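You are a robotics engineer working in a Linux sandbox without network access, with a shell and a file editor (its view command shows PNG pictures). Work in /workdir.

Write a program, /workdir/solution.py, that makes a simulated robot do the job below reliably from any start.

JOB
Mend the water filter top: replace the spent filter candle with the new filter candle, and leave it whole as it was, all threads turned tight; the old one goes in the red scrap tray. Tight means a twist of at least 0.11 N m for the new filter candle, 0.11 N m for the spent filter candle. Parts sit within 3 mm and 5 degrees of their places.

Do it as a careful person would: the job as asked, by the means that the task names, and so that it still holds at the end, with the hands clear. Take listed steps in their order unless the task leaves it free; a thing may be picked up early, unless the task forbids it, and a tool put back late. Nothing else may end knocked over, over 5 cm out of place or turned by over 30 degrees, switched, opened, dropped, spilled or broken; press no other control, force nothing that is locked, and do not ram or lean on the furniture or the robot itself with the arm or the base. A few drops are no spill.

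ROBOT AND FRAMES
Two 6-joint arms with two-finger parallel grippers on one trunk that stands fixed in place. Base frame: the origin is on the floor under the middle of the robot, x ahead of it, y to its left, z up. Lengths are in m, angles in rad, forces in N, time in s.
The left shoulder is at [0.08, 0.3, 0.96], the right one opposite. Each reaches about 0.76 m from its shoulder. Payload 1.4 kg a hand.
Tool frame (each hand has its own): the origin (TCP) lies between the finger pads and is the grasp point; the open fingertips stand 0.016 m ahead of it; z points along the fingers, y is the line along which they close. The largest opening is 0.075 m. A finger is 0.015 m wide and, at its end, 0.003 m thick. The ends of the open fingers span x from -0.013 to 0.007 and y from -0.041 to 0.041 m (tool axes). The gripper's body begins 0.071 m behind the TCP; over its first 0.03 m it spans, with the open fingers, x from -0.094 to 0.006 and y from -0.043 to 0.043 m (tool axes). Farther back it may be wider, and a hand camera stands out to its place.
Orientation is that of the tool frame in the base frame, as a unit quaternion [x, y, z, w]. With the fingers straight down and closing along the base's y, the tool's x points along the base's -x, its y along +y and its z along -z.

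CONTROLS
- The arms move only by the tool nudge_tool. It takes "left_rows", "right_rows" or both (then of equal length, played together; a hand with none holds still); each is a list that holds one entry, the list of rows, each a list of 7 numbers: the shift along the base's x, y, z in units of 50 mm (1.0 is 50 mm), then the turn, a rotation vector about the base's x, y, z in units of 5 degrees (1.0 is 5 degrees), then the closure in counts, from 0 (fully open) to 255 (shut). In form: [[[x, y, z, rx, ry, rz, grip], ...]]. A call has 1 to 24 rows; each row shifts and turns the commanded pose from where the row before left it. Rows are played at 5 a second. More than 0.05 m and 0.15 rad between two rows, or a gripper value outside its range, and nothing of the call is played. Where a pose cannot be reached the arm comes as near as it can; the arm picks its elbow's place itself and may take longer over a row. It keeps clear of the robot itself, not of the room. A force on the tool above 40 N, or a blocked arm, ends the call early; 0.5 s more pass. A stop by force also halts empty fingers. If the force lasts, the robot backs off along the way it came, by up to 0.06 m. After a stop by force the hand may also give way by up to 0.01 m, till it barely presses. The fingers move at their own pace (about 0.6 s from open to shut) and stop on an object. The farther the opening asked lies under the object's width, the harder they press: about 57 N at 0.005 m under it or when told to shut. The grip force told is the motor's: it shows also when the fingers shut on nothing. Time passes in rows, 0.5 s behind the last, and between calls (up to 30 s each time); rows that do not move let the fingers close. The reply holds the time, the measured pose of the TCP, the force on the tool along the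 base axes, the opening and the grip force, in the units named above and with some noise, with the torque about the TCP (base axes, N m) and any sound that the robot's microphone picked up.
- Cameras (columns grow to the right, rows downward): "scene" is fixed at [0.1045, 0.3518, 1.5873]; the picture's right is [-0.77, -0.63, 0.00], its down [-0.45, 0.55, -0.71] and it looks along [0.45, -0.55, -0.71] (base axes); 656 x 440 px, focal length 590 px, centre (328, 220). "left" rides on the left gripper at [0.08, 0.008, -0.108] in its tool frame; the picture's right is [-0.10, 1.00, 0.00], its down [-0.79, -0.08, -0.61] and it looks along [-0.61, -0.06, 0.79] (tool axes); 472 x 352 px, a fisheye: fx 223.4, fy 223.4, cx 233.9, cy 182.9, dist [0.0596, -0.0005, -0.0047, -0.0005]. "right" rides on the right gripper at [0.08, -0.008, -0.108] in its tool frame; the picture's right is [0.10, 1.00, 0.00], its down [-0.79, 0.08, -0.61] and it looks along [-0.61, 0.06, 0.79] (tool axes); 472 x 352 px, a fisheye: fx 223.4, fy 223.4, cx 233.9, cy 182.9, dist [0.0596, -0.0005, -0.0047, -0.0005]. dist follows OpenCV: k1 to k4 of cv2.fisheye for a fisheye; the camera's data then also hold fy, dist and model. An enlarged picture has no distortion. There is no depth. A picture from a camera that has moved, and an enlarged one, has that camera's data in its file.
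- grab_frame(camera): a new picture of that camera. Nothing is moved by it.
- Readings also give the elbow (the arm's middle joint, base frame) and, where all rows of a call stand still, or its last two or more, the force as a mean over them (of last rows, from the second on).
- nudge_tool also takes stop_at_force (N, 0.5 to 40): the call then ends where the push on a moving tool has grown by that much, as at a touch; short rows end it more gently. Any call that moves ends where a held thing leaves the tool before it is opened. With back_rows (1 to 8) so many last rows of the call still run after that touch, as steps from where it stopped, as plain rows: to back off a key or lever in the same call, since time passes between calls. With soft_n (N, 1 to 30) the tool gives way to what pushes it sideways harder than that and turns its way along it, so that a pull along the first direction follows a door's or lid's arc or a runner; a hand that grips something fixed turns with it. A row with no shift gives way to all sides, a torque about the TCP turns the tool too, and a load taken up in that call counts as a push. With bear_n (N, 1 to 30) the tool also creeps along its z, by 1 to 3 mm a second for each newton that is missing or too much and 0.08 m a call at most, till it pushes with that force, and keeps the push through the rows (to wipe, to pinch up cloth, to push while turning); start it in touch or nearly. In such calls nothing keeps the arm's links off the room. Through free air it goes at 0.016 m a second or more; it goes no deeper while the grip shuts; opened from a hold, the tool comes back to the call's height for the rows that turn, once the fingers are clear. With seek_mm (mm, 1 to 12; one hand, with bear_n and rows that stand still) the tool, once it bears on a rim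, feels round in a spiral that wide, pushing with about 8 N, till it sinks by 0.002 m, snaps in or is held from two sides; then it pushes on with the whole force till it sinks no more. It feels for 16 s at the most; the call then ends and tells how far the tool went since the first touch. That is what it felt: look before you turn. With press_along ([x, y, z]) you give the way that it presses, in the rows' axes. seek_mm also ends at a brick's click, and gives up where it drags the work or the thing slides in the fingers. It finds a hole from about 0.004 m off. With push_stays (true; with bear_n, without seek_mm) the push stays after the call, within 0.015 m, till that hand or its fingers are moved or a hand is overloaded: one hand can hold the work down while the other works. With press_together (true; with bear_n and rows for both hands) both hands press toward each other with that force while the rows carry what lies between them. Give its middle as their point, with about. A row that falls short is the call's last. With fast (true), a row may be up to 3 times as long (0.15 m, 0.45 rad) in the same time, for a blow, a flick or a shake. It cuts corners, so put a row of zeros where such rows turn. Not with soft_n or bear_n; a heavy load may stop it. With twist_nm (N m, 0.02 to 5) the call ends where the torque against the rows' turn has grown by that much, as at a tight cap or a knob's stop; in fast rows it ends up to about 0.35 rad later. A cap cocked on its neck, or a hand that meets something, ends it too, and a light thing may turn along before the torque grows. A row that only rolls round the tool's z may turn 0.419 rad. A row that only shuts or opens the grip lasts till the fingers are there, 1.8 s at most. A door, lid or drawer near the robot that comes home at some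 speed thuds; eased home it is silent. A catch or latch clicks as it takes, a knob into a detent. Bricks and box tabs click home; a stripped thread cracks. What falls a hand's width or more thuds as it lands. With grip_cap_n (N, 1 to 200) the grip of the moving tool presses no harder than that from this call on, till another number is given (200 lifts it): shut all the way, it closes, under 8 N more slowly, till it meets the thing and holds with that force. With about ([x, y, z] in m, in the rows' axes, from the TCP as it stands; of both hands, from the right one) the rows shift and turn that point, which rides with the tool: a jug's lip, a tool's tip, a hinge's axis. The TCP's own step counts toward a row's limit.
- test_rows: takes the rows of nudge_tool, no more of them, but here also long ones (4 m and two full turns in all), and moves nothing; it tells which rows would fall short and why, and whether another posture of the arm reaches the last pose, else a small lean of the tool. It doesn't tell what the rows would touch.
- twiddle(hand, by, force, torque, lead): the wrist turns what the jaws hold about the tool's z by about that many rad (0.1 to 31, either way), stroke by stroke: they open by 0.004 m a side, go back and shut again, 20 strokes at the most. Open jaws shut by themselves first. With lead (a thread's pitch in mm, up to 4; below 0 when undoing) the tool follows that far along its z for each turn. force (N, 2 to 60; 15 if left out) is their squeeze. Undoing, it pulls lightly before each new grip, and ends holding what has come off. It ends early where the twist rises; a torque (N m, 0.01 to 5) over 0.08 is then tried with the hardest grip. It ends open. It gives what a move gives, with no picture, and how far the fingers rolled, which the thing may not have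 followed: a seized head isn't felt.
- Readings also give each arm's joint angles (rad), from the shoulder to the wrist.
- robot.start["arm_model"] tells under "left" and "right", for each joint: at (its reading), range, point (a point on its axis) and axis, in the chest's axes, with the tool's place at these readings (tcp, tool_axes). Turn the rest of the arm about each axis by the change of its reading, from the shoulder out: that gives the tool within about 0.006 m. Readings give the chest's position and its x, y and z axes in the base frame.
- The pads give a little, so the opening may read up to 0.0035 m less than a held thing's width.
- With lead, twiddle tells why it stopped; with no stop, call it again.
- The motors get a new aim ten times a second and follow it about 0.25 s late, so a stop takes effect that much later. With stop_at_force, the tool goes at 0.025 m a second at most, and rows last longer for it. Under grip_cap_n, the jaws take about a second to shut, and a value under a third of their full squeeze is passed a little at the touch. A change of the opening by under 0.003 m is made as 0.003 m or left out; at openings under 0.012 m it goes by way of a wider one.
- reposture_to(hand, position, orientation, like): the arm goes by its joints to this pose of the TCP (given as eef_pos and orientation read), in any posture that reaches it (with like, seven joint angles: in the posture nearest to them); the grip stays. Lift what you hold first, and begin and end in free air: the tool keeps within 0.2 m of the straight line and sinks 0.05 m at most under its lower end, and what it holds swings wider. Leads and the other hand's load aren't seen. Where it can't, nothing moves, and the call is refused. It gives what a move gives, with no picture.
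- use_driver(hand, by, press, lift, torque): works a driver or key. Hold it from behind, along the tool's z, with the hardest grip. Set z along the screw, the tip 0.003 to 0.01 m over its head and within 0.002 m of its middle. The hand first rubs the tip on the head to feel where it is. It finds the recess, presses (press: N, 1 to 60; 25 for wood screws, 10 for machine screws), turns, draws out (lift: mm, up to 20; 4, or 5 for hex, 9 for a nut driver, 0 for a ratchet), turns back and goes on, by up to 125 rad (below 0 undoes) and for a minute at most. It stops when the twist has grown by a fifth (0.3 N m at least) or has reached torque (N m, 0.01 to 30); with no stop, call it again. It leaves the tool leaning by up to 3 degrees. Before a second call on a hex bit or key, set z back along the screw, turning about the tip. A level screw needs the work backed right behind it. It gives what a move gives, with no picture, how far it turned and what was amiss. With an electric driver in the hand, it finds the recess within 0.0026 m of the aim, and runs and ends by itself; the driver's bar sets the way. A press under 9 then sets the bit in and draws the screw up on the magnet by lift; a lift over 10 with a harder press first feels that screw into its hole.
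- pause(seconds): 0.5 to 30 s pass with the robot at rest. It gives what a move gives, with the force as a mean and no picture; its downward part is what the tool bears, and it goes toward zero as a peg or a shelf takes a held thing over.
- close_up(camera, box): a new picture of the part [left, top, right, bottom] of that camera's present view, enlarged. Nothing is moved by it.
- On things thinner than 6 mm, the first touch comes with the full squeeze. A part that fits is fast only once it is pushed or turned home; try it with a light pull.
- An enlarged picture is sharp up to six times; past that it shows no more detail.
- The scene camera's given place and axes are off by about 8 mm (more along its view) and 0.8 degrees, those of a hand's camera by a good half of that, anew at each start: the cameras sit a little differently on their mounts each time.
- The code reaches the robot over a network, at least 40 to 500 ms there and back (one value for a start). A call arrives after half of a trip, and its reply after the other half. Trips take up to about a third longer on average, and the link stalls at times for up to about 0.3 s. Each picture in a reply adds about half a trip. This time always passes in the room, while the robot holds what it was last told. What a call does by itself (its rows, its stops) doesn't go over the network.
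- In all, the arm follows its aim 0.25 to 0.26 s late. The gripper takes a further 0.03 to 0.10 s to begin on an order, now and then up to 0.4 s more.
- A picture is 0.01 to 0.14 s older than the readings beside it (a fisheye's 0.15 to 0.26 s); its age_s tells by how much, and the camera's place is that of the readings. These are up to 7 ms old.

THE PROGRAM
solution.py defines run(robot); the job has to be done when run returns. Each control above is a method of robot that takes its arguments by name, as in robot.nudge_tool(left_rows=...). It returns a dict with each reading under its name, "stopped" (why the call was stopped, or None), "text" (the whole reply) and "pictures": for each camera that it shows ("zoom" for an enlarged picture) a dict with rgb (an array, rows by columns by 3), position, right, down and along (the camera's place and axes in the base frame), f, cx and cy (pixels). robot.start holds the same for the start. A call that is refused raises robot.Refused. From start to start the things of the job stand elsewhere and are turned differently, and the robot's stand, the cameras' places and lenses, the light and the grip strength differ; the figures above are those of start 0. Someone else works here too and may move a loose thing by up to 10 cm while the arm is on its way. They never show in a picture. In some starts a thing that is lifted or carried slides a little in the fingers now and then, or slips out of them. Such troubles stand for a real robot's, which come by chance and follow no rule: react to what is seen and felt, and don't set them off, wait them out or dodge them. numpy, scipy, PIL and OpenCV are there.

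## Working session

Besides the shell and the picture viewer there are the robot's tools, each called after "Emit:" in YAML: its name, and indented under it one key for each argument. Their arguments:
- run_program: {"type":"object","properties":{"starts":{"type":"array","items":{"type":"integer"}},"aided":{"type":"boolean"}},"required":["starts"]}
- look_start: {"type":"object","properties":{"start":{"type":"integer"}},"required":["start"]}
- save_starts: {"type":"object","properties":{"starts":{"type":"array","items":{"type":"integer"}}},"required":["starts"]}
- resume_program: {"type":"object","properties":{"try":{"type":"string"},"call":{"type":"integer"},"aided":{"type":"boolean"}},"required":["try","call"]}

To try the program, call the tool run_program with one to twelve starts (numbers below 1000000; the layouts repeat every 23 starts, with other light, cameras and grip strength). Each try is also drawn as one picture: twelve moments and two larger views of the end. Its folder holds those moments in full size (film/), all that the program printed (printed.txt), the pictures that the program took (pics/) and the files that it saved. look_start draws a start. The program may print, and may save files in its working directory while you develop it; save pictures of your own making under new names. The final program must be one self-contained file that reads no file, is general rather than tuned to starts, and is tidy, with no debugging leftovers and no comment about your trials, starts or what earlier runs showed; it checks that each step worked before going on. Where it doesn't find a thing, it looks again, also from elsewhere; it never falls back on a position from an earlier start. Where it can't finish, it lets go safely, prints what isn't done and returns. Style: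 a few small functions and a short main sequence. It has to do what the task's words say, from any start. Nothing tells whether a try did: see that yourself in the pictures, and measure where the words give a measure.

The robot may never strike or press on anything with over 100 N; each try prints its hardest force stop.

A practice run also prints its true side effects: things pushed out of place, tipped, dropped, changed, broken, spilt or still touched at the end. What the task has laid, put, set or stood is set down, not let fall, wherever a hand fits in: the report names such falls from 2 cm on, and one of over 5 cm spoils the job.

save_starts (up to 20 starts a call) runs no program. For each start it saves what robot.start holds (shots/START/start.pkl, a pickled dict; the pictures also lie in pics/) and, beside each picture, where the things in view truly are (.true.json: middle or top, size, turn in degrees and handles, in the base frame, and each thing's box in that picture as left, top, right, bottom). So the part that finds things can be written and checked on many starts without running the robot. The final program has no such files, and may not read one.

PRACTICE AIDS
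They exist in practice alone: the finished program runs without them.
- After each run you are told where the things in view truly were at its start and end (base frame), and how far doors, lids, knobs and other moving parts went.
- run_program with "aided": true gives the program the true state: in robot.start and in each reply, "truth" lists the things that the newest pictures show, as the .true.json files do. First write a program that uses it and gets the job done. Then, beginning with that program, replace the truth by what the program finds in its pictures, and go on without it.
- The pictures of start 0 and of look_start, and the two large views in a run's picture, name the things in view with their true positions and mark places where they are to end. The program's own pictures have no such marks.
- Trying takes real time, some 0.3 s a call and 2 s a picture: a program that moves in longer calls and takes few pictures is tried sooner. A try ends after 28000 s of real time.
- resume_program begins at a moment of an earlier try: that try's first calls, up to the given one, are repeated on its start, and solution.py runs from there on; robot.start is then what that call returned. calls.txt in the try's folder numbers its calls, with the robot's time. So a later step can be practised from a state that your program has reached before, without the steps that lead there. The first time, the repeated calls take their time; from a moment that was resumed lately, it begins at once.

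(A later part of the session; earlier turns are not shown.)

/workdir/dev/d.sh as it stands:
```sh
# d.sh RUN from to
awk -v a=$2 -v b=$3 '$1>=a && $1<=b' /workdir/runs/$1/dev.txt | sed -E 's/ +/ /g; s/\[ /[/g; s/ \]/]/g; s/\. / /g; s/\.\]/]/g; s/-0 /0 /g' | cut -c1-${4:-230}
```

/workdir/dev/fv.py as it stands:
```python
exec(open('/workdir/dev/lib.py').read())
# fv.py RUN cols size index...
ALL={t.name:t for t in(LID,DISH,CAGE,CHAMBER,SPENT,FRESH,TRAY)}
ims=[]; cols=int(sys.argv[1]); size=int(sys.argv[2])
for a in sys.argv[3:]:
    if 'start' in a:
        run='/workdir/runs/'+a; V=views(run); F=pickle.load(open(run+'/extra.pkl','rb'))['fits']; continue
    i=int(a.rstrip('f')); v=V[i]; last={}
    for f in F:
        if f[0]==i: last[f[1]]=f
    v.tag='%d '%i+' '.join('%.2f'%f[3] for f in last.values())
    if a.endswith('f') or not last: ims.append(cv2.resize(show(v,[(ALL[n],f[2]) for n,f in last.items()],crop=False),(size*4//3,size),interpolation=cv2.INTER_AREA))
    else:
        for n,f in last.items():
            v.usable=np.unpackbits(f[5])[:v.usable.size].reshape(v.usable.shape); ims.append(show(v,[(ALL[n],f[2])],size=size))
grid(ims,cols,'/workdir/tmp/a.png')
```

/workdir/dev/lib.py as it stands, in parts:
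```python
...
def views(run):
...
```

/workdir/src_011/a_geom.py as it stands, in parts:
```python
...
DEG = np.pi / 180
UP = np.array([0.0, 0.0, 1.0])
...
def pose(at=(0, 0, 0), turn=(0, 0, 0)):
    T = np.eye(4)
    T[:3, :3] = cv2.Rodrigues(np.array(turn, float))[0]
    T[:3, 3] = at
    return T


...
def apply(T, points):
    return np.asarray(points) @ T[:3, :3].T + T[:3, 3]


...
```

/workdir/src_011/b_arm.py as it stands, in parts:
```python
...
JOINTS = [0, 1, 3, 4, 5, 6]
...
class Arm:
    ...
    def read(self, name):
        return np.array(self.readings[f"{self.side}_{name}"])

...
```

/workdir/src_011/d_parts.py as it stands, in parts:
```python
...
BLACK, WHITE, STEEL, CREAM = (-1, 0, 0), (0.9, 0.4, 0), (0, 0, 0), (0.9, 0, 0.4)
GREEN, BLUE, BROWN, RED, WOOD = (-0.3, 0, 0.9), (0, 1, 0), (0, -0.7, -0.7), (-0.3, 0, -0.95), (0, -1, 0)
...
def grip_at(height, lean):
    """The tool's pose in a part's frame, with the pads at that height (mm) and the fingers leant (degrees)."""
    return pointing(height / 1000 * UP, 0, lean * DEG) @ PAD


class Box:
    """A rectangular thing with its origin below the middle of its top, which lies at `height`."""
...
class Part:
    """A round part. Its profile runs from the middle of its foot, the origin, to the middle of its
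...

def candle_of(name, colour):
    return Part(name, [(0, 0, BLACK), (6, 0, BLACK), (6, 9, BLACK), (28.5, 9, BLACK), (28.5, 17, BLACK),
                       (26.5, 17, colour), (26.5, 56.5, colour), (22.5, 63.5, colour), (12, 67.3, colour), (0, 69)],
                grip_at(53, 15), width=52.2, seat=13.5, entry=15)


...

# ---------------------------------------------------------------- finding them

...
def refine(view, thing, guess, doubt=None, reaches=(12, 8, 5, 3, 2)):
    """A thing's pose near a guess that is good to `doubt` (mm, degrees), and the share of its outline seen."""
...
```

```bash
cd /workdir && python3 - <<'E'
import re
s=open('src/d_parts.py').read()
a=s.index('def candle_of'); b=s.index('# ---------------------------------------------------------------- finding them')
s=s[:a]+'''def candle_of(name, colour, width):
    return Part(name, [(0, 0, BLACK), (5.8, 0, BLACK), (5.8, 9.3, BLACK), (28.5, 9.3, BLACK), (28.5, 16.7, BLACK),
                       (26.4, 16.7, colour), (26.4, 56.5, colour), (23.2, 64, colour), (12, 67.9, colour), (0, 69.1)],
                grip_at(53, 15), width, seat=13.5, entry=15)


BOARD = Box("work board", (0.34, 0.88, 0.012), 0, WOOD)
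TRAY = Box("scrap tray", (0.15, 0.1, 0.025), 0.03, RED)
CHAMBER = Part("chamber", [(0, 0, STEEL), (84.6, 0, STEEL), (84.6, 121.7, STEEL), (83.6, 121.7, STEEL), (83.6, 11, STEEL),
                           (29, 11, BLACK), (29, 22.6, BLACK), (9.4, 22.6, (-1.5, 0, 0)), (0, 15)], least=0.42)
LID = Part("lid", [(0, 0, STEEL), (92, 0, STEEL), (92, 8.6, STEEL), (45, 28, STEEL), (10.8, 31, BLACK),
                   (12.6, 36.6, BLACK), (12.6, 47.2, BLACK), (10, 49.8, BLACK), (0, 49.8)],
           grip_at(43.5, 20), width=25.3, seat=117, entry=14)
DISH = Part("strainer dish", [(0, 0, CREAM), (75, 0, CREAM), (80, 19, CREAM), (87.7, 19, CREAM), (87.7, 20.1, CREAM),
                              (76.5, 20.1, CREAM), (73, 1, CREAM), (25, 1, CREAM), (25, 19.5, CREAM), (23.3, 19.6, GREEN),
                              (23.3, 31, GREEN), (20.8, 35.8, GREEN), (16.5, 35.8, (-0.3, 0, 0)), (0, 35.8)],
            grip_at(15, 20), width=52.8, seat=105, entry=10)
CAGE = Part("candle cage", [(0, 0, BLUE), (33.6, 0, BLUE), (33.6, 78.1, BLUE), (10.7, 78.1, BLUE), (10.7, 94, BLUE), (0, 94)],
            grip_at(90, 20), width=20.8, seat=10, entry=28)
SPENT, FRESH = candle_of("spent candle", BROWN, 52), candle_of("new candle", WHITE, 50.7)


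'''+s[b:]
open('src/d_parts.py','w').write(s)
E
cat > dev/ev.py <<'E'
exec(open('/workdir/dev/lib.py').read())
# ev.py name tiltprior RUN...
ALL={t.name:t for t in(LID,DISH,CAGE,CHAMBER,SPENT,FRESH,TRAY)}
np.set_printoptions(precision=1)
names=sys.argv[1].split(','); tp=float(sys.argv[2])
for r in sys.argv[3:]:
    run='/workdir/runs/'+r; V=views(run); F=pickle.load(open(run+'/extra.pkl','rb'))['fits']; log=pickle.load(open(run+'/log.pkl','rb'))
    B=[np.array(t['centre'])-[0,0,.001] for e in log for t in e[2].get('truth') or [] if t['name']=='filter work board'][0]
    last={(f[0],f[1]):f for f in F}; count={}
    for (i,n),f in last.items():
        if not any(k in n for k in names) or not f[6]: continue
        p=ALL[n]; t=f[6]; v=V[i]; key=(n,v.tag.split()[1]); count[key]=count.get(key,0)+1
        if count[key]>3: continue
        v.usable=np.unpackbits(f[5])[:v.usable.size].reshape(v.usable.shape)
        g=f[2] if t['tilt']>3 else pose(apply(f[2],p.height/2*UP)-p.height/2*UP)
        T,s=refine(v,p,g,np.array([5,5,3,tp,tp,.1]),(8,5,3,2))
        h={'strainer dish':.02}.get(n,p.height); c=np.array(t['centre'])-B
        print(r[4:],v.tag[:38].ljust(38),n[:6],'old %.2f'%f[3],(apply(f[2],h/2*UP)-c)*1000,'new %.2f'%s,(apply(T,h/2*UP)-c)*1000,T[:2,2]/DEG,'t',t['tilt'])
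E
python3 dev/ev.py lid,dish,cage 1.0 011_start0 011_start3 011_start7 | sed -E 's/ +/ /g; s/\[ /[/g'
```

```text
start0 22 survey.find right lid old 0.86 [2.4 0.9 -1.6] new 0.86 [0.5 0.6 1.5] [0.5 -0.5] t 0
start0 25 park.take.find right lid old 0.91 [2. 2.4 -2.6] new 0.89 [0.2 2.3 0.6] [0.5 -0.5] t 0
start0 33 park.take.pick right lid old 0.81 [2. 0.1 0.9] new 0.84 [0.8 0.1 3.2] [0.3 -0.6] t 0
start0 43 park.put.check_hold right lid old 0.90 [7.5 -5.9 4.3] new 0.96 [6.4 -4.9 6.2] [-0. 0.1] t 0
start0 50 park.find right lid old 0.82 [4.3 -5.1 -0.9] new 0.84 [3.3 -4.1 3.3] [0.7 -0.5] t 0
start0 53 park.take.find right strain old 0.78 [-1.4 2. 2.6] new 0.87 [-1.1 2. 1.7] [0.2 -0.5] t 0
start0 59 park.take.pick right strain old 0.76 [0.6 0.1 3.2] new 0.71 [0.6 0.1 2.6] [0.1 -0.4] t 0
start0 67 park.put.check_hold right strain old 0.73 [3.9 -2.8 2. ] new 0.69 [3.8 -2.8 1.4] [-1.2 0.3] t 1
start0 76 park.find right strain old 0.71 [0.4 -2. 3.1] new 0.81 [0.7 -2.1 1.7] [-0.4 -0.5] t 0
start0 79 park.take.find right candle old 0.85 [-0.2 1.4 5.8] new 0.85 [1.1 1.4 2.7] [-2.6 -0.3] t 0
start0 83 park.take.pick right candle old 0.80 [0.5 2. 5. ] new 0.81 [1.8 2.1 2.8] [-1.3 -0.5] t 0
start0 90 park.put.check_hold right candle old 0.82 [-0.4 -1.5 2.1] new 0.82 [1. -1.5 0.1] [1.9 0.8] t 2
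start0 98 park.find right candle old 0.88 [-3.9 -1.1 5. ] new 0.87 [-2.7 -1.1 2.4] [0.2 -0.5] t 0
start0 345 refit.take.find right candle old 0.93 [-3.6 -2. 4.5] new 0.94 [-2.4 -2. 1.1] [0.3 -0.7] t 0
start0 349 refit.take.pick right candle old 0.84 [-1.2 -2.5 2.6] new 0.85 [0.2 -2.5 0.4] [0.4 -0.7] t 0
start0 359 refit.line_up.check_hold right candle old 0.84 [-0.1 0.3 3.5] new 0.81 [1.3 0.4 1.6] [-0.4 0. ] t 1
start0 366 refit.line_up.check_hold right candle old 0.61 [1. -0.8 2.2] new 0.62 [2.4 -0.7 0.4] [-0.5 0.2] t 0
start0 374 refit.find right candle old 0.86 [0.4 0.7 5.9] new 0.84 [1.7 0.7 2.9] [-2.3 -0.4] t 0
start0 377 refit.take.find right candle old 0.88 [-0.6 2. 5.8] new 0.89 [0.9 2.1 2.4] [-2. -0.7] t 0
start0 383 refit.take.pick right candle old 0.75 [0.7 1.9 4.8] new 0.73 [2.1 1.9 2.5] [-1.3 -0.5] t 0
start0 391 refit.line_up.check_hold right candle old 0.77 [-1.2 0.3 4.7] new 0.76 [0.1 0.4 3. ] [1.1 -0.5] t 2
start0 404 refit.find right candle old 0.87 [0.3 3. 6.5] new 0.87 [1.7 3. 3.4] [-2.5 -0.6] t 0
start0 407 refit.take.find right candle old 0.85 [0.3 3. 5.9] new 0.84 [1.5 3.1 2.4] [-2.4 -0.5] t 0
start0 413 refit.take.pick right candle old 0.76 [1.4 1.2 5.4] new 0.77 [2.7 1.2 3. ] [-1.8 -0.4] t 0
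start0 434 refit.find right candle old 0.84 [-1.3 0.9 6.2] new 0.84 [0.1 1. 3.3] [-1.6 -0.6] t 0
start3 22 survey.find right lid old 0.90 [1.8 2.2 -2.9] new 0.91 [0. 2.1 0.5] [0. -0.3] t 0
start3 25 park.take.find right lid old 0.88 [2. 3.4 -3.3] new 0.89 [0.2 3.5 -0.1] [-0.1 -0.4] t 0
start3 30 park.take.pick right lid old 0.91 [1. 2. -0.9] new 0.91 [-0.4 2.1 1.6] [0. -0.5] t 0
start3 38 park.put.check_hold right lid old 0.92 [10.1 -4.7 3.5] new 0.93 [9. -3.7 5.4] [-0.1 0.4] t 0
start3 49 park.find right lid old 0.92 [9.1 -4.8 -0.3] new 0.95 [8. -3.6 3.4] [0.5 0.5] t 0
start3 52 park.take.find right strain old 0.76 [-1.5 3.1 1.2] new 0.86 [-1.3 3.1 0.5] [-0.4 -0.4] t 0
start3 57 park.take.pick right strain old 0.78 [-1.1 2.9 1.5] new 0.72 [-1.1 2.9 0.9] [-0.4 -0.5] t 0
start3 68 park.put.check_hold right strain old 0.74 [2.8 -3.6 1.2] new 0.72 [2.6 -3.5 0.6] [-0.6 0.2] t 0
start3 79 park.find right strain old 0.81 [-0.4 -1.7 1.8] new 0.85 [-0.1 -1.8 0.9] [-0.1 -0.2] t 0
start3 82 park.take.find right candle old 0.87 [-2.2 2.3 5.1] new 0.86 [-0.9 2.3 2.2] [-1.6 -0.1] t 0
start3 88 park.take.pick right candle old 0.80 [-1.1 2. 4.6] new 0.81 [0.4 1.9 2.3] [-1.3 -0.3] t 0
start3 98 park.put.check_hold right candle old 0.84 [-2. -0.9 1.9] new 0.86 [-0.7 -1. 0.1] [1.4 -0.3] t 1
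start3 109 park.find right candle old 0.96 [-3.4 -0.6 3.2] new 0.95 [-2.2 -0.7 0.1] [0.3 -0.1] t 0
start7 19 survey.find right lid old 0.92 [2.3 4.4 -1.6] new 0.94 [1. 3.9 2.2] [0.5 0.1] t 0
start7 22 park.take.find right lid old 0.85 [1.3 5.6 -2.2] new 0.85 [0.1 5.3 1.6] [0.3 0.1] t 0
start7 26 park.take.pick right lid old 0.89 [1.8 6.1 1.3] new 0.90 [0.4 5.8 3.7] [0.4 -0.3] t 0
start7 32 park.put.check_hold right lid old 0.91 [3. -3.7 5.2] new 0.92 [2. -2.5 7.1] [-0.2 0.2] t 0
start7 43 park.find right lid old 0.93 [1.3 -5.7 -1.1] new 0.92 [0.7 -4.5 3.1] [0.7 0.6] t 0
start7 46 park.take.find right strain old 0.77 [-1.8 5.2 3.5] new 0.82 [-1.3 5.4 2.1] [0.3 0.2] t 0
start7 51 park.take.pick right strain old 0.79 [-1.1 4.9 3.7] new 0.73 [-1. 5. 3.] [0. -0.1] t 0
start7 57 park.put.check_hold right strain old 0.80 [-0.7 1.1 3.7] new 0.74 [-0.9 1.1 3.2] [0.3 -0.6] t 1
start7 68 park.find right strain old 0.74 [0.6 0.5 4.2] new 0.84 [1. 0.4 3.1] [-0.3 0.5] t 0
start7 71 park.take.find right candle old 0.91 [-2.1 4.9 6.1] new 0.90 [-0.8 5.2 2.7] [-0.7 -0.4] t 0
start7 76 park.take.pick right candle old 0.78 [-2. 5.1 6.5] new 0.77 [-0.6 5.4 4.3] [-1.1 -0.3] t 0
start7 81 park.put.check_hold right candle old 0.85 [-4.9 4. 4.4] new 0.85 [-3.7 4.9 2.3] [1.3 1.2] t 2
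start7 90 park.find right candle old 0.92 [-4.4 4.6 3.6] new 0.93 [-3.3 5.3 0.4] [0.6 0.5] t 0
```

```bash
cd /workdir && for r in 011_start3 011_start7; do bash dev/d.sh $r 0 400 170 | grep -E "unscrew.twist|comes_off" | head -14; done; bash dev/d.sh 011_start3 200 400 190 | grep -E "fetch|hand_over|screw_in" | head -50
```

```text
125 139 unscrew.twist PUSH 10 at [-3.1 -204.6 74.5] miss [3.7 2.8 1.6] e [0.2 -0.3 0.2 -0.8 -0.3 -0.3] F [-4.1 -0.2 9.7] Tz -0.03 g51.8
135 158 unscrew.twist PUSH 2 at [-3 -202.5 78.9] miss [1.3 -0.2 -0.7] e [0.1 0.3 -0.3 -0.1 0.3 -0.3] F [-3.7 1.4 1.3] Tz -0.04 g51.1
143 175 unscrew.twist PUSH 2 at [-2.7 -202.9 76.6] miss [2.1 0.6 -0.6] e [-0.1 0.3 -0.4 0 -0.5 -0.5] F [-6.1 -0.5 2.4] Tz -0.04 g51.5
144 176 unscrew.comes_off PUSH at [-6.5 -202.4 79.6] miss [5.9 0.1 8.4] e [-0.1 -0.2 -1.5 0.4 -0.5 -0.3] F [-5.7 0 -6.8] Tz -0.04 g51.5
153 193 unscrew.twist PUSH 2 at [-7.2 -201.6 78.8] miss [2.3 0.4 -0.7] e [0.1 0.5 -0.8 0.2 -0.2 -0.5] F [-1.6 0.6 3.5] Tz -0.01 g51.1
154 194 unscrew.comes_off PUSH at [-7.9 -202 79.9] miss [3 0.8 10.1] e [0.1 -0.6 -1.2 1 -0.2 -0.1] F [-7.7 1.4 -3.3] Tz -0.01 g51.1
162 210 unscrew.twist PUSH 2 at [-7.9 -200.9 79.8] miss [1.5 -0.1 -0.7] e [0.2 0.2 -0.3 0 0.3 -0.6] F [-4.9 0.5 2.4] Tz -0.02 g51.5
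163 211 unscrew.comes_off PUSH at [-9.7 -200.7 81.7] miss [3.4 -0.3 9.4] e [0.1 -0.3 -1.8 1.2 0.1 0.2] F [-2.2 0.4 -6.2] Tz -0.03 g51.5
171 228 unscrew.twist PUSH 2 at [-11 -203.8 79.6] miss [1.8 1.5 -1] e [0 0.4 -0.5 0 -0.6 -0] F [-2.7 0.2 1.7] Tz -0.04 g51.1
172 229 unscrew.comes_off PUSH at [-13.6 -203.7 82.6] miss [4.3 1.3 7.9] e [0.1 -0.4 -1.3 0.5 -0.4 0.3] F [1.7 -0.3 -7.2] Tz -0.03 g51.1
181 246 unscrew.twist PUSH 2 at [-14.1 -201.3 82] miss [1.2 -0.1 -0.3] e [0 0.4 -0.6 0.3 0.1 -0.4] F [-2.2 0.4 1.2] Tz -0.07 g51.5
182 247 unscrew.comes_off PUSH at [-16.8 -201.6 88] miss [3.9 0.2 5.7] e [0 0 -1.2 0.5 -0.1 -0] F [-0.4 -0.3 -3.3] Tz -0.02 g51.5
106 157 unscrew.twist PUSH 10 at [-4.7 -201 75.8] miss [0.6 1.8 2.2] e [0.2 -0.2 -0.3 0.5 -0.2 -0.7] F [1.7 0.3 8.2] Tz -0.04 g51.8
116 178 unscrew.twist PUSH 2 at [-3.6 -199.8 76.9] miss [1 -0.5 0.3] e [0 0.5 -0.7 0.6 0.2 -0.4] F [-0.1 -0.3 1.2] Tz 0.02 g51.5
125 198 unscrew.twist PUSH 2 at [-3.2 -199.9 78] miss [1.1 0.6 -0.2] e [0 0.3 -0.4 0.1 -0.1 -0.4] F [-2 -1.7 2.6] Tz -0.07 g51.8
126 199 unscrew.comes_off PUSH at [-4.8 -200.6 81] miss [2.8 1.3 8.8] e [0 -0.9 -1.1 1.4 -0.2 0.2] F [0.4 0.6 -7] Tz -0.01 g51.8
134 218 unscrew.twist PUSH 2 at [-5.2 -200.2 78.4] miss [1 0.3 -0.3] e [-0.1 0.3 -0.3 0.2 -0.2 -0.8] F [-2.5 -0.3 2.3] Tz -0.02 g51.5
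135 220 unscrew.comes_off PUSH at [-5.5 -200.5 81.1] miss [1.4 0.6 9] e [-0.1 -0.9 -1.1 1.9 -0.2 -0.2] F [1.2 -0.1 -7.7] Tz 0.02 g51.5
144 239 unscrew.twist PUSH 2 at [-5.4 -200.5 80.3] miss [1 1.6 -0.6] e [0 0.3 -0.2 0.2 -0.5 -0.7] F [-3.2 -0.8 1.4] Tz -0.03 g51.8
145 241 unscrew.comes_off PUSH at [-6.1 -201.1 82.8] miss [1.7 2.1 8.9] e [0 -0.9 -1.1 1.9 -0.5 -0] F [-0.4 0.5 -7] Tz -0.04 g51.8
154 261 unscrew.twist PUSH 2 at [-6.5 -200.1 81.5] miss [1.5 1.7 -0.9] e [0 0.3 0 -0.3 -0.5 -0.1] F [-3.6 0.4 0] Tz -0.02 g51.5
155 262 unscrew.comes_off PUSH at [-6.7 -200 84.1] miss [1.7 1.6 8.6] e [0 -1 -1 1.6 -0.5 -0.2] F [0.3 -0.2 -7.6] Tz -0.03 g51.5
163 281 unscrew.twist PUSH 2 at [-6.5 -200.6 81.9] miss [1.3 1.2 -0.1] e [0.1 0.3 -0.5 0.3 -0.2 -0.5] F [-0.1 0.1 1.6] Tz -0.02 g51.8
164 282 unscrew.comes_off PUSH at [-7.3 -200.9 91.7] miss [2 1.5 2.1] e [0.2 0.1 -0.7 0.5 -0.1 -0.1] F [1.3 0.1 -2.7] Tz -0.03 g51.8
221 296 fetch.find SEE new can 0.32 [-11 264.9 25.8] tilt az75 el2 T[-40 215 27] y-101 t95 
221 296 fetch.find SEE new can 0.77 [-39.7 212.2 25.1] tilt az-25 el-4 T[-40 215 27] y-101 t95 
224 307 fetch.find.find SEE new can 0.77 [-39.3 211.5 26.5] tilt az-25 el-3 T[-40 215 27] y-101 t95 
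231 313 fetch.pick SEE new can 0.74 [-41.6 210.4 26.5] tilt az-26 el-3 T[-40 215 27] y-101 t95 
233 316 fetch.pick GRIP at [-45.2 212.7 31.6] miss [0.7 -0.8 1.5] e [0.1 0 -0.4 0.4 0.4 0.4] F [-1.5 2.4 0.7] Tz 0.0 g51.5 off [1.6 0.5 -0.9]
238 322 hand_over.check_hold SEE new can 0.57 [-119.8 129.8 209.3] tilt az-91 el49 T[-120 136 206] y131 t42 
244 329 hand_over.pick SEE new can 0.59 [-129.7 136.3 210.5] tilt az-92 el46 T[-119 136 206] y131 t42 
248 332 hand_over.pick SEE new can 0.58 [-129.7 136.7 210.5] tilt az-92 el46 T[-119 136 206] y131 t42 
252 337 hand_over.pick GRIP at [-133.8 117.8 228.6] miss [-0.3 0.4 -0.3] e [0.1 0.3 -0.4 0.4 -0.1 -0] F [2.8 -0.3 0.8] Tz -0.04 g49.7 off [0.3 -0.2 0.5]
259 348 screw_in.find SEE chamber 0.72 [-9.4 -195.1 58.8] tilt [0.4 -0.8] T[-11 -198 61] y-89 t0 
266 355 screw_in.line_up.check_hold SEE new can 0.63 [-9.3 -194.5 136.3] tilt [-4.2 -0.2] T[-6 -195 132] y103 t2 T[-11 -198 61] y-89 t0
266 355 screw_in.line_up SEE chamber 0.63 [-11.8 -198.5 60.8] tilt [1.1 -1.3] T[-11 -198 61] y-89 t0 
271 359 screw_in.line_up.check_hold SEE new can 0.59 [-9.5 -197.1 61.7] tilt [1.8 -0] T[-11 -200 60] y103 t6 T[-11 -198 61] y-89 t0
271 359 screw_in.line_up SEE chamber 0.55 [-12.3 -195.8 62] tilt [0.8 0.1] T[-11 -198 61] y-89 t0 
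273 362 screw_in.lower PUSH at [-16.8 -194.8 83.2] miss [-2.3 -0.4 -7.3] e [0 0.4 1 -0.9 0 0] F [0.7 -1.7 1.9] Tz -0.04 g49.7
274 365 screw_in.twist PUSH 2 at [-14.2 -200.2 83.4] miss [0.3 -1.5 -0.5] e [-0.1 0 0.1 0 0.4 -1.8] F [-0.1 1.3 0.6] Tz -0.23 g49.7
276 372 screw_in.twist PUSH 5 at [-12.4 -190.5 81.8] miss [-0.2 0.6 1.1] e [0 -0.1 0 0.2 -0.3 0.1] F [-4.3 -0.1 2.3] Tz 0.03 g49.7
277 373 screw_in.regrip PUSH at [-12.4 -192.2 82.8] miss [-0.1 1.3 -1] e [0.1 0.1 0.1 -0.1 -0.1 0.1] F [-3.5 1.1 -4.1] Tz 0.06 g49.7
282 381 screw_in.regrip SEE new can 0.55 [-14.1 -196.4 54.8] tilt [0.7 -0] T[-12 -197 53] y14 t0 T[-12 -197 61] y-4 t0
287 386 screw_in.regrip.close_on MOVE short [-1.7 -0.4 -2.2] [0 0.3 0.2] room 0.35 at [-13.1 -199.9 82.6] miss [-1.7 -0.4 -2.2] e [-0.1 0 0.5 -0.2 0.1 -0.3] F [-3 0.5 -0.8] Tz 0.03 g64.8
288 388 screw_in.regrip GRIP at [-13.8 -199.5 83.8] miss [-1.1 -0.8 -3.4] e [-0.1 -0.2 1.1 -0.9 0.1 -0.3] F [1.5 -1 0.6] Tz 0.0 g49.7 off [0.9 -1 3.3]
289 393 screw_in.twist PUSH 5 at [-12.7 -190.8 82] miss [-2.5 -2.5 1.8] e [-0.2 -0.7 0.9 0 0.3 0.3] F [-2.6 0.5 3.1] Tz 0.02 g49.7
290 394 screw_in.regrip PUSH at [-11.8 -190.1 83.1] miss [-0.9 -0.3 -1.1] e [0.1 -0.3 0.8 -0.6 0.3 0.2] F [-4.6 0.2 -0.3] Tz 0.01 g49.7
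295 402 screw_in.regrip SEE new can 0.63 [-13.8 -196.5 54.1] tilt [-0.3 -0.1] T[-11 -197 52] y-165 t0 T[-11 -197 61] y-4 t0
298 406 screw_in.regrip GRIP at [-14.4 -200.8 74.6] miss [0.3 0.3 5.2] e [0 -0.5 -0.3 0.5 0 0] F [0.9 0.2 2.1] Tz 0.02 g50.0 off [-0.4 0.3 -5.2]
299 411 screw_in.twist PUSH 5 at [-12.3 -191.5 72.8] miss [-0.6 -0.7 1.8] e [0.1 -0.8 1.1 -0.7 0.8 0.1] F [-5.8 -0.6 3.7] Tz 0.0 g50.0
300 412 screw_in.regrip PUSH at [-11.8 -191.4 74.1] miss [-0.8 0.7 -1.3] e [0.3 -0.4 1.1 -0.8 0.7 0.1] F [3.3 -0.5 -1.5] Tz -0.02 g50.0
304 420 screw_in.regrip SEE new can 0.43 [-14.8 -193.1 51.2] tilt [-1 0] T[-12 -196 51] y14 t0 T[-12 -196 61] y-4 t0
306 422 screw_in.regrip GRIP at [-14.1 -197.4 77.8] miss [-0.5 0.3 -0.9] e [-0.1 0.2 -0.1 0.2 -0.2 0.1] F [3.5 -0.4 -0.4] Tz -0.01 g50.0 off [-0.3 -0.5 0.9]
307 428 screw_in.twist PUSH 5 at [-12.4 -191.4 75.6] miss [-1.9 2.6 2.2] e [0.2 -0.7 0.9 0 -0.3 0.7] F [-0.9 -0.7 5.2] Tz 0.05 g50.0
308 428 screw_in.regrip PUSH at [-12.3 -193.3 76.4] miss [-0.1 1.7 -0.8] e [0.1 -0.3 0.7 -0.5 -0.2 0.4] F [-4.6 0.8 0.2] Tz 0.05 g50.0
313 437 screw_in.regrip SEE new can 0.41 [-14.4 -190.4 48.6] tilt [0.4 0.2] T[-11 -196 50] y-165 t0 T[-11 -196 61] y-4 t0
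317 441 screw_in.regrip GRIP at [-13.7 -193.9 73.6] miss [-1.3 -0.7 0.7] e [-0.2 -0.7 1 -0.6 -0.1 0] F [0.6 0.2 1.1] Tz 0.04 g50.0 off [0.8 -1.2 -0.7]
318 446 screw_in.twist PUSH 5 at [-13.2 -193.3 71.8] miss [-2.4 6 1.8] e [0.2 -0.7 0.7 0.2 -1.5 0.6] F [0.8 -0.7 5] Tz 0.03 g50.0
319 447 screw_in.regrip PUSH at [-12.7 -196.3 72.5] miss [-0.2 1.5 -0.6] e [-0.1 0.1 -0.1 0.2 -0.8 0.2] F [-4.6 1 -0.1] Tz 0.04 g50.0
323 455 screw_in.regrip SEE new can 0.31 [-15 -189.7 47.3] tilt [0 0.3] T[-12 -196 49] y14 t0 T[-12 -196 61] y-4 t0
329 463 screw_in.find SEE chamber 0.59 [-12.5 -193.7 58.7] tilt [0.7 -0.4] T[-12 -196 61] y-4 t0 
```

```bash
cd /workdir && python3 dev/ev.py new,spent,chamber 0.7 011_start0 011_start3 011_start7 | sed -E 's/ +/ /g; s/\[ /[/g' | grep -v regrip | cut -c1-150
```

```text
start0 101 unscrew.find right spent old 0.75 [0.7 2.5 0.8] new 0.73 [0.9 2.5 -0.2] [0.4 -0.5] t 0
start0 105 unscrew right spent old 0.71 [0.9 1.8 2.7] new 0.73 [0.8 1.8 1.8] [0.9 -0.3] t 0
start0 170 scrap.put.check_hold right spent old 0.70 [-1.1 3. 3.6] new 0.76 [0.1 3.4 2.5] [-22.8 -9.6] t 22
start0 178 scrap.find right spent old 0.60 [2.1 1.8 -1.7] new 0.58 [2. 1.7 -1.7] [-19.7 -6.4] t 22
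start0 195 fetch.find left new ca old 0.93 [-1.2 1. -1. ] new 0.90 [-1. 0.6 -1.4] [0.9 57.2] t 95
start0 198 fetch.find.find left new ca old 0.91 [-2.6 0.2 -1.5] new 0.88 [-2.4 -0.2 -2. ] [0.8 57.2] t 95
start0 204 fetch.pick left new ca old 0.74 [-5.5 -0.9 -0.7] new 0.73 [-5.5 -1. -1.1] [2.1 57.1] t 95
start0 213 hand_over.check_hold left new ca old 0.60 [-5.5 -4.7 5.1] new 0.60 [-5.6 -4.1 4.9] [0.6 -37.5] t 42
start0 219 hand_over.pick right new ca old 0.59 [-4.7 1.5 4. ] new 0.56 [-4.7 2.2 3.3] [3.3 -38.6] t 42
start0 228 screw_in.find right chambe old 0.67 [1.6 2.7 0.5] new 0.70 [0.8 2.3 1.1] [0.5 -0.1] t 0
start0 232 screw_in.line_up.check_hold right new ca old 0.71 [-1. -1.3 4.6] new 0.53 [0.4 -1.2 3.1] [-0.5 0.3] t 1
start0 232 screw_in.line_up.check_hold right chambe old 0.71 [0.8 -0.2 1.3] new 0.67 [0.4 0.2 1. ] [1.2 0.3] t 0
start0 236 screw_in.line_up.check_hold right new ca old 0.56 [-0.5 -1.8 5.3] new 0.59 [-0.1 -1.9 3.9] [-1.4 -0.4] t 6
start0 236 screw_in.line_up.check_hold right chambe old 0.49 [1.8 -1.8 1.6] new 0.55 [0.9 -1.3 1.9] [0.3 -1.2] t 0
start0 342 refit.find right chambe old 0.60 [-0.7 2.6 -1.1] new 0.62 [-0.9 3. -0.9] [1.1 0.5] t 0
start0 359 refit.line_up.check_hold right chambe old 0.61 [0.5 1.2 0.3] new 0.61 [1. 0.9 0.1] [0.9 -0.2] t 0
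start0 366 refit.line_up.check_hold right chambe old 0.70 [0.8 -0.3 1.7] new 0.64 [1. 0.7 1.8] [1.2 0.4] t 0
start0 391 refit.line_up.check_hold right chambe old 0.65 [0.5 2. 0.8] new 0.67 [0.3 2.5 0.5] [1.6 0. ] t 0
start0 439 refit.find right chambe old 0.53 [-0.6 0.4 -1. ] new 0.55 [0.1 0.4 -1. ] [1.5 1.4] t 0
start0 530 refit.find right chambe old 0.53 [0.9 0.6 -1.7] new 0.56 [-0.1 0.8 -0.7] [1.8 1.2] t 0
start3 112 unscrew.find right spent old 0.78 [-0.5 3.6 -0.4] new 0.82 [-0.4 3.6 -1.1] [0.3 -0.2] t 0
start3 118 unscrew right spent old 0.72 [-0.6 3.1 2.4] new 0.75 [-0.9 3.1 1.5] [0.6 -0.2] t 0
start3 193 scrap.put.check_hold right spent old 0.70 [-6.4 5. 2.5] new 0.72 [-5.5 5.6 1.5] [-20.3 -10.9] t 22
start3 204 scrap.find right spent old 0.58 [-5.6 0.8 -0.9] new 0.54 [-4. 3.2 -2.8] [-18.7 -11.8] t 22
start3 221 fetch.find left new ca old 0.77 [0.3 -2.8 -1.9] new 0.77 [0.1 -3. -2.7] [51.6 -24.6] t 95
start3 224 fetch.find.find left new ca old 0.77 [0.8 -3.5 -0.5] new 0.75 [0.5 -3.5 -1. ] [51.6 -24.5] t 95
start3 231 fetch.pick left new ca old 0.74 [-1.5 -4.6 -0.5] new 0.77 [-1.9 -4.4 -0.3] [51.6 -24.6] t 95
start3 238 hand_over.check_hold left new ca old 0.57 [0.2 -6.2 3.3] new 0.63 [0.2 -5.7 3. ] [-0.2 -37.4] t 42
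start3 244 hand_over.pick right new ca old 0.59 [-10.7 0.3 4.6] new 0.58 [-10.6 1.3 3.7] [-1.8 -39.3] t 42
start3 248 hand_over.pick right new ca old 0.58 [-10.7 0.6 4.5] new 0.56 [-10.3 1.8 3.6] [-1.4 -39.3] t 42
start3 259 screw_in.find right chambe old 0.72 [1.6 2.9 -2.3] new 0.79 [0.6 2.5 -1.3] [0.4 -0.6] t 0
start3 266 screw_in.line_up.check_hold right new ca old 0.63 [-3.3 0.5 4.3] new 0.59 [-1.9 0.8 2.6] [-0.7 -0. ] t 2
start3 266 screw_in.line_up.check_hold right chambe old 0.63 [-0.8 -0.5 -0.3] new 0.64 [-1. 0.4 0.2] [1.5 -0.3] t 0
start3 271 screw_in.line_up.check_hold right new ca old 0.59 [1.5 2.9 1.8] new 0.54 [-0.3 2.8 1.9] [1.4 0. ] t 6
start3 271 screw_in.line_up.check_hold right chambe old 0.55 [-1.3 2.2 0.9] new 0.51 [-1.7 2.5 0.6] [1. 0.8] t 0
start3 329 screw_in.find right chambe old 0.59 [-0.5 2.3 -2.4] new 0.61 [-0.1 2.4 -3.4] [0.2 -0.2] t 0
start7 93 unscrew.find right spent old 0.82 [-2.1 3.4 2.3] new 0.82 [-2.3 3.4 2.2] [0.5 -0.2] t 0
start7 100 unscrew right spent old 0.68 [-3.7 4.9 3.7] new 0.78 [-3.8 4.9 2.7] [1.5 -0. ] t 0
start7 172 scrap.put.check_hold right spent old 0.68 [-5.1 7.2 5. ] new 0.73 [-4.3 8.1 3.9] [-17.7 -16.4] t 21
start7 183 scrap.find right spent old 0.51 [-56.9 19.2 -7.1] new 0.56 [-55.6 20.8 -12.4] [-12.7 -10.1] t 22
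start7 186 scrap.find right spent old 0.56 [-38.2 -26.4 0. ] new 0.54 [-38.7 -26.9 1.3] [-17. -20.3] t 22
start7 189 scrap.find.find right spent old 0.56 [-62.2 -5.2 -1.9] new 0.48 [-62.6 -5.1 -1.9] [-18. -19.4] t 22
```

```bash
cd /workdir && python3 dev/fv.py 4 440 011_start0 374 383 101 105 228 342 53 25
```

```text
(no output)
```

View /workdir/tmp/a.png

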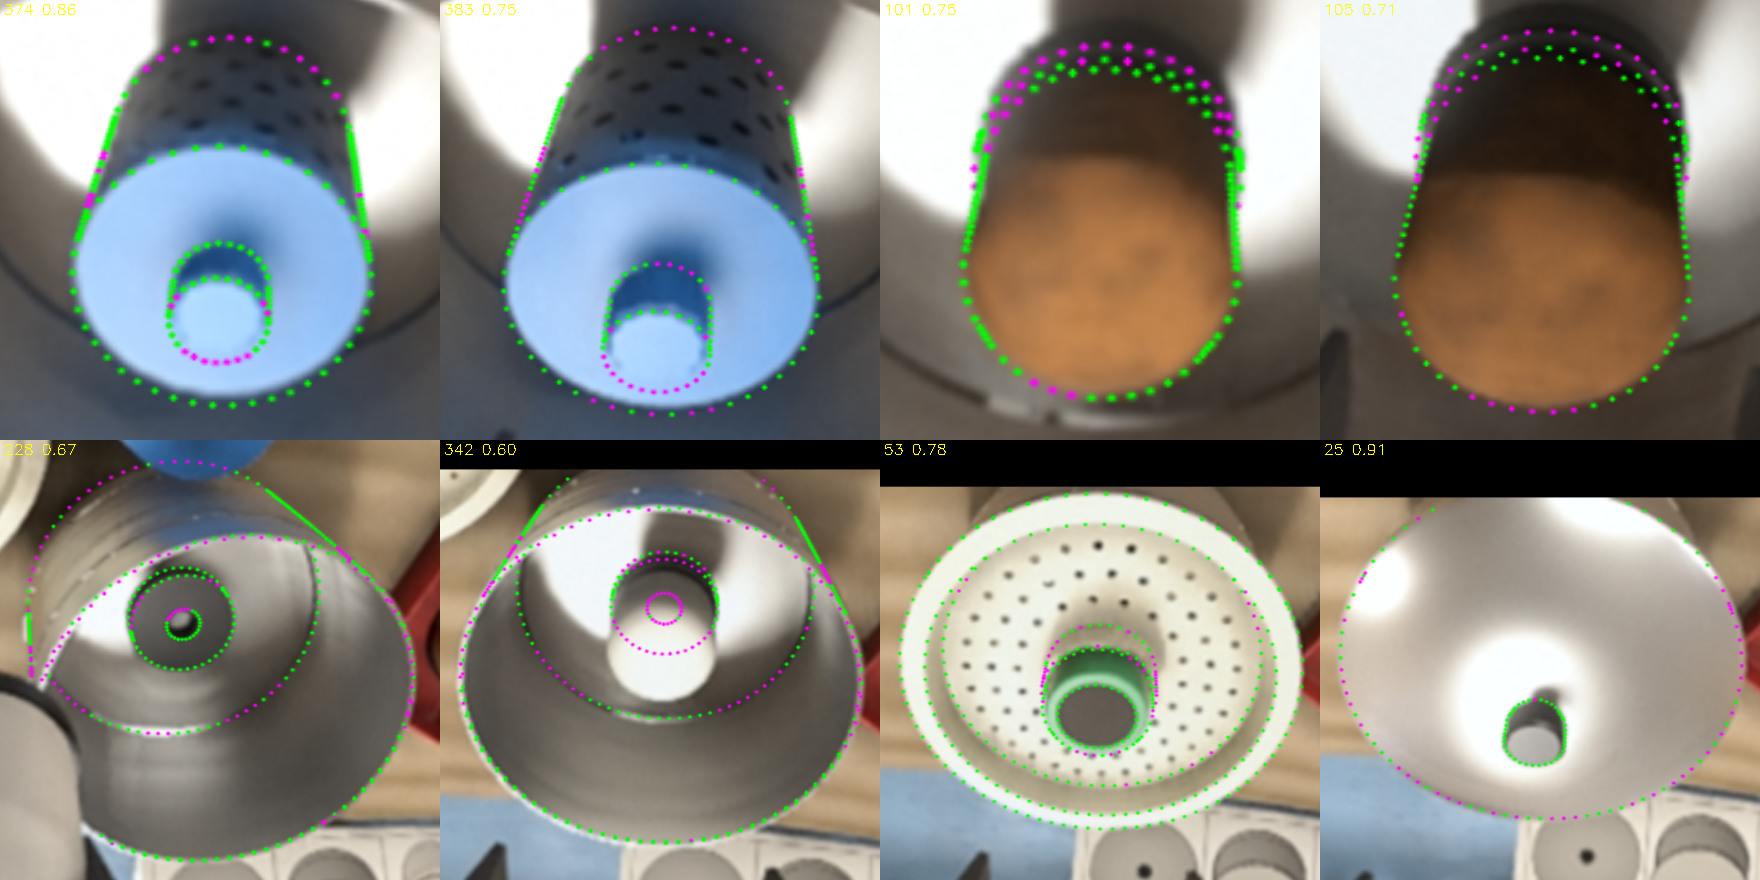

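```bash
cd /workdir && cat > dev/bl.py <<'E'
exec(open('/workdir/dev/lib.py').read())
ALL={t.name:t for t in(LID,DISH,CAGE,CHAMBER,SPENT,FRESH,TRAY)}
np.set_printoptions(precision=1)
for r in sys.argv[1:]:
    run='/workdir/runs/'+r; V=views(run); F=pickle.load(open(run+'/extra.pkl','rb'))['fits']; log=pickle.load(open(run+'/log.pkl','rb'))
    B=[np.array(t['centre'])-[0,0,.001] for e in log for t in e[2].get('truth') or [] if t['name']=='filter work board'][0]
    Q={}; way=np.zeros(6); last=None; trav=np.zeros(6)
    for i,e in enumerate(log):
        if 'right_joint angles' in e[2]:
            q=np.array(e[2]['right_joint angles'])[JOINTS]
            if last is not None: trav=np.clip(trav+(q-last)/DEG,-.5,.5)
            last=q
        Q[i]=(trav.copy(),last)
    last={(f[0],f[1]):f for f in F}
    for (i,n),f in last.items():
        v=V[i]; t=f[6]
        if not t or 'right' not in v.tag or not v.tag.split()[1].endswith('find') or n=='scrap tray': continue
        c=np.array(t['centre'])-B
        if abs(c[1]+.2)>.02 or abs(c[0])>.03: continue
        p=ALL[n]; v.usable=np.unpackbits(f[5])[:v.usable.size].reshape(v.usable.shape)
        T,s=refine(v,p,pose(apply(f[2],p.height/2*UP)-p.height/2*UP),np.array([5,5,3,.7,.7,.1]),(8,5,3,2)); h={'strainer dish':.02}.get(n,p.height)
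        print(r[4:],i,n[:8].ljust(8),'%.2f'%s,(apply(T,h/2*UP)-c)*1000,T[:2,2]/DEG,'dir',Q[i][0],'q',(Q[i][1]/DEG).round())
E
python3 dev/bl.py 011_start0 011_start3 011_start7 | sed -E 's/ +/ /g; s/\[ /[/g'
```

```text
start0 22 lid 0.85 [0.6 0.6 1.4] [0.4 -0.4] dir [-0.5 -0.5 0.4 -0.5 -0.1 -0. ] q [-4. 29. 58. 70. 89. -4.]
start0 25 lid 0.89 [0.1 2.3 0.6] [0.5 -0.5] dir [0.5 0. -0.5 0. 0.2 -0. ] q [-1. 30. 57. 71. 89. -4.]
start0 53 strainer 0.87 [-1.1 2. 1.7] [0.2 -0.5] dir [0.5 -0.5 -0.5 0.5 -0.1 -0.4] q [-1. 36. 51. 74. 89. -4.]
start0 79 candle c 0.83 [0.9 1.4 2.7] [-2.2 -0.3] dir [0.5 0.5 -0.5 0.5 -0.1 -0.1] q [-1. 40. 50. 74. 89. -4.]
start0 101 spent ca 0.73 [0.9 2.5 -0.2] [0.4 -0.5] dir [0.4 0.5 -0.5 0.5 0.5 0. ] q [-1. 41. 54. 70. 89. -4.]
start0 228 chamber 0.70 [0.8 2.3 1.1] [0.5 -0.1] dir [-0.3 0.5 -0.5 0.5 0.5 -0.4] q [-13. 42. 44. 83. 89. -4.]
start0 342 chamber 0.62 [-0.9 3. -0.9] [1.1 0.5] dir [0. -0.5 -0.5 0.5 0.5 0.5] q [-1. 41. 45. 79. 89. -4.]
start0 374 candle c 0.84 [1.4 0.7 3.1] [-1.9 -0.4] dir [-0.1 -0.5 -0.5 0.5 0.5 0.2] q [-1. 39. 54. 72. 89. -4.]
start0 377 candle c 0.88 [0.6 2. 2.6] [-1.6 -0.6] dir [0. 0.5 -0.5 0.5 0.5 0.4] q [-1. 40. 49. 76. 89. -4.]
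start0 404 candle c 0.86 [1.3 3. 3.5] [-1.9 -0.5] dir [0.4 -0.5 -0.5 0.5 -0.2 0. ] q [-0. 39. 53. 73. 89. -4.]
start0 407 candle c 0.85 [0.8 3. 2.8] [-1.7 -0.4] dir [0.5 0.1 -0.5 0.5 -0.1 0. ] q [-0. 40. 49. 75. 89. -4.]
start0 434 candle c 0.84 [-0. 0.9 3.4] [-1.4 -0.5] dir [-0. -0.5 -0.5 0.5 -0.4 0.3] q [-1. 39. 53. 73. 89. -4.]
start0 439 chamber 0.55 [0.1 0.4 -1. ] [1.5 1.4] dir [-0. -0.5 0.5 -0.5 -0.1 0.1] q [-1. 42. 46. 79. 89. -4.]
start0 442 candle c 0.90 [0.6 3. 2.3] [-2.4 -0.5] dir [0.2 -0.5 0.5 -0.5 -0.4 -0. ] q [-0. 40. 49. 75. 89. -4.]
start0 470 candle c 0.80 [-0.1 2.5 3.7] [-1.5 -0.3] dir [-0.1 -0.5 -0.5 0.5 -0. 0.1] q [-1. 40. 52. 73. 89. -4.]
start0 473 candle c 0.87 [0.5 3.4 2.6] [-2. -0.5] dir [0.4 0.4 -0.5 0.5 -0.2 0.1] q [-0. 41. 49. 75. 89. -4.]
start0 493 candle c 0.84 [1. 2. 3.4] [-2. -0.4] dir [0.4 -0.4 -0.5 0.5 0.5 0.1] q [-1. 41. 52. 73. 89. -4.]
start0 496 candle c 0.89 [0.3 2.3 3.3] [-1.8 -0.4] dir [0.5 -0.1 -0.5 0.5 0.5 0.1] q [-0. 41. 48. 76. 89. -4.]
start0 525 candle c 0.82 [-0.3 -0.1 4. ] [-1.8 -0.6] dir [0.2 -0.5 -0.5 0.5 -0.5 -0. ] q [-0. 40. 52. 73. 89. -4.]
start0 530 chamber 0.56 [-0.1 0.8 -0.7] [1.8 1.2] dir [0.3 -0.5 0.5 -0.4 0. 0.1] q [-0. 42. 46. 78. 89. -4.]
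start0 533 candle c 0.86 [0.4 -0.1 2.8] [-1.9 -0.5] dir [0.2 -0.5 0.5 -0.5 -0.4 0.1] q [-0. 41. 47. 76. 89. -4.]
start0 560 candle c 0.85 [1.2 2.3 3. ] [-2.4 -0.4] dir [-0. -0.5 -0.5 0.5 0.2 0.1] q [-1. 39. 52. 73. 89. -4.]
start0 563 candle c 0.84 [0.6 2.4 2.6] [-2. -0.3] dir [0.3 0.5 -0.5 0.5 0.3 0.1] q [-0. 41. 49. 75. 89. -4.]
start0 589 candle c 0.83 [0. 1.7 3.6] [-1.5 -0.3] dir [-0.1 -0.5 -0.5 0.5 0.5 -0. ] q [-1. 39. 53. 73. 89. -4.]
start0 592 candle c 0.82 [-0.1 2. 2.8] [-1.4 -0.4] dir [0.3 0.4 -0.5 0.5 0.5 -0. ] q [-0. 40. 50. 75. 89. -4.]
start0 621 candle c 0.84 [0.6 1.7 3.1] [-1.7 -0.4] dir [-0. -0.5 -0.5 0.5 -0.1 -0.1] q [-1. 39. 53. 73. 89. -4.]
start3 22 lid 0.93 [0. 2.1 0.5] [0. -0.3] dir [-0.5 -0.5 -0.5 0.5 -0.2 0.3] q [-10. 40. 39. 81. 91. 0.]
start3 25 lid 0.88 [0.2 3.5 -0.1] [-0.1 -0.4] dir [0.5 -0.5 0.5 0.1 0.1 0.3] q [-6. 38. 42. 80. 91. 0.]
start3 52 strainer 0.87 [-1.3 3.1 0.5] [-0.4 -0.4] dir [0.5 -0.5 -0.5 0.5 -0.1 -0.2] q [-7. 35. 51. 73. 91. -0.]
start3 82 candle c 0.87 [-0.8 2.2 2.1] [-1.6 -0. ] dir [0.4 0.5 -0.5 0.5 0.2 0.1] q [-6. 40. 51. 73. 91. 0.]
start3 112 spent ca 0.82 [-0.4 3.6 -1.1] [0.3 -0.2] dir [0.5 0.5 -0.5 0.5 0.1 0.5] q [-6. 49. 39. 80. 91. 1.]
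start3 259 chamber 0.79 [0.6 2.5 -1.3] [0.4 -0.6] dir [-0.1 0.5 -0.5 0.5 0.5 -0.2] q [-19. 41. 44. 81. 91. -0.]
start3 329 chamber 0.61 [-0.1 2.4 -3.4] [0.2 -0.2] dir [0.4 -0.4 0.3 -0.3 0.5 0.4] q [-6. 37. 53. 74. 91. 0.]
start7 19 lid 0.93 [1. 3.9 2.2] [0.5 0.1] dir [-0.5 -0.5 0.5 0.5 0.4 -0.1] q [3. 10. 79. 76. 91. -1.]
start7 22 lid 0.85 [0.1 5.3 1.6] [0.3 0.1] dir [0.5 0.5 -0.4 0.5 0.5 0.3] q [7. 11. 78. 76. 91. -1.]
start7 46 strainer 0.82 [-1.3 5.4 2.1] [0.3 0.2] dir [0.5 -0.4 -0.5 0.5 0.3 0.5] q [8. 10. 84. 71. 91. -0.]
start7 71 candle c 0.90 [-0.9 5.2 2.7] [-0.6 -0.3] dir [0.5 0.5 -0.5 0.5 -0. 0.5] q [8. 7. 95. 62. 91. -1.]
start7 93 spent ca 0.82 [-2.3 3.4 2.2] [0.5 -0.2] dir [-0.5 0.5 -0.5 0.1 0.5 -0.1] q [8. 8. 99. 58. 91. -1.]
```

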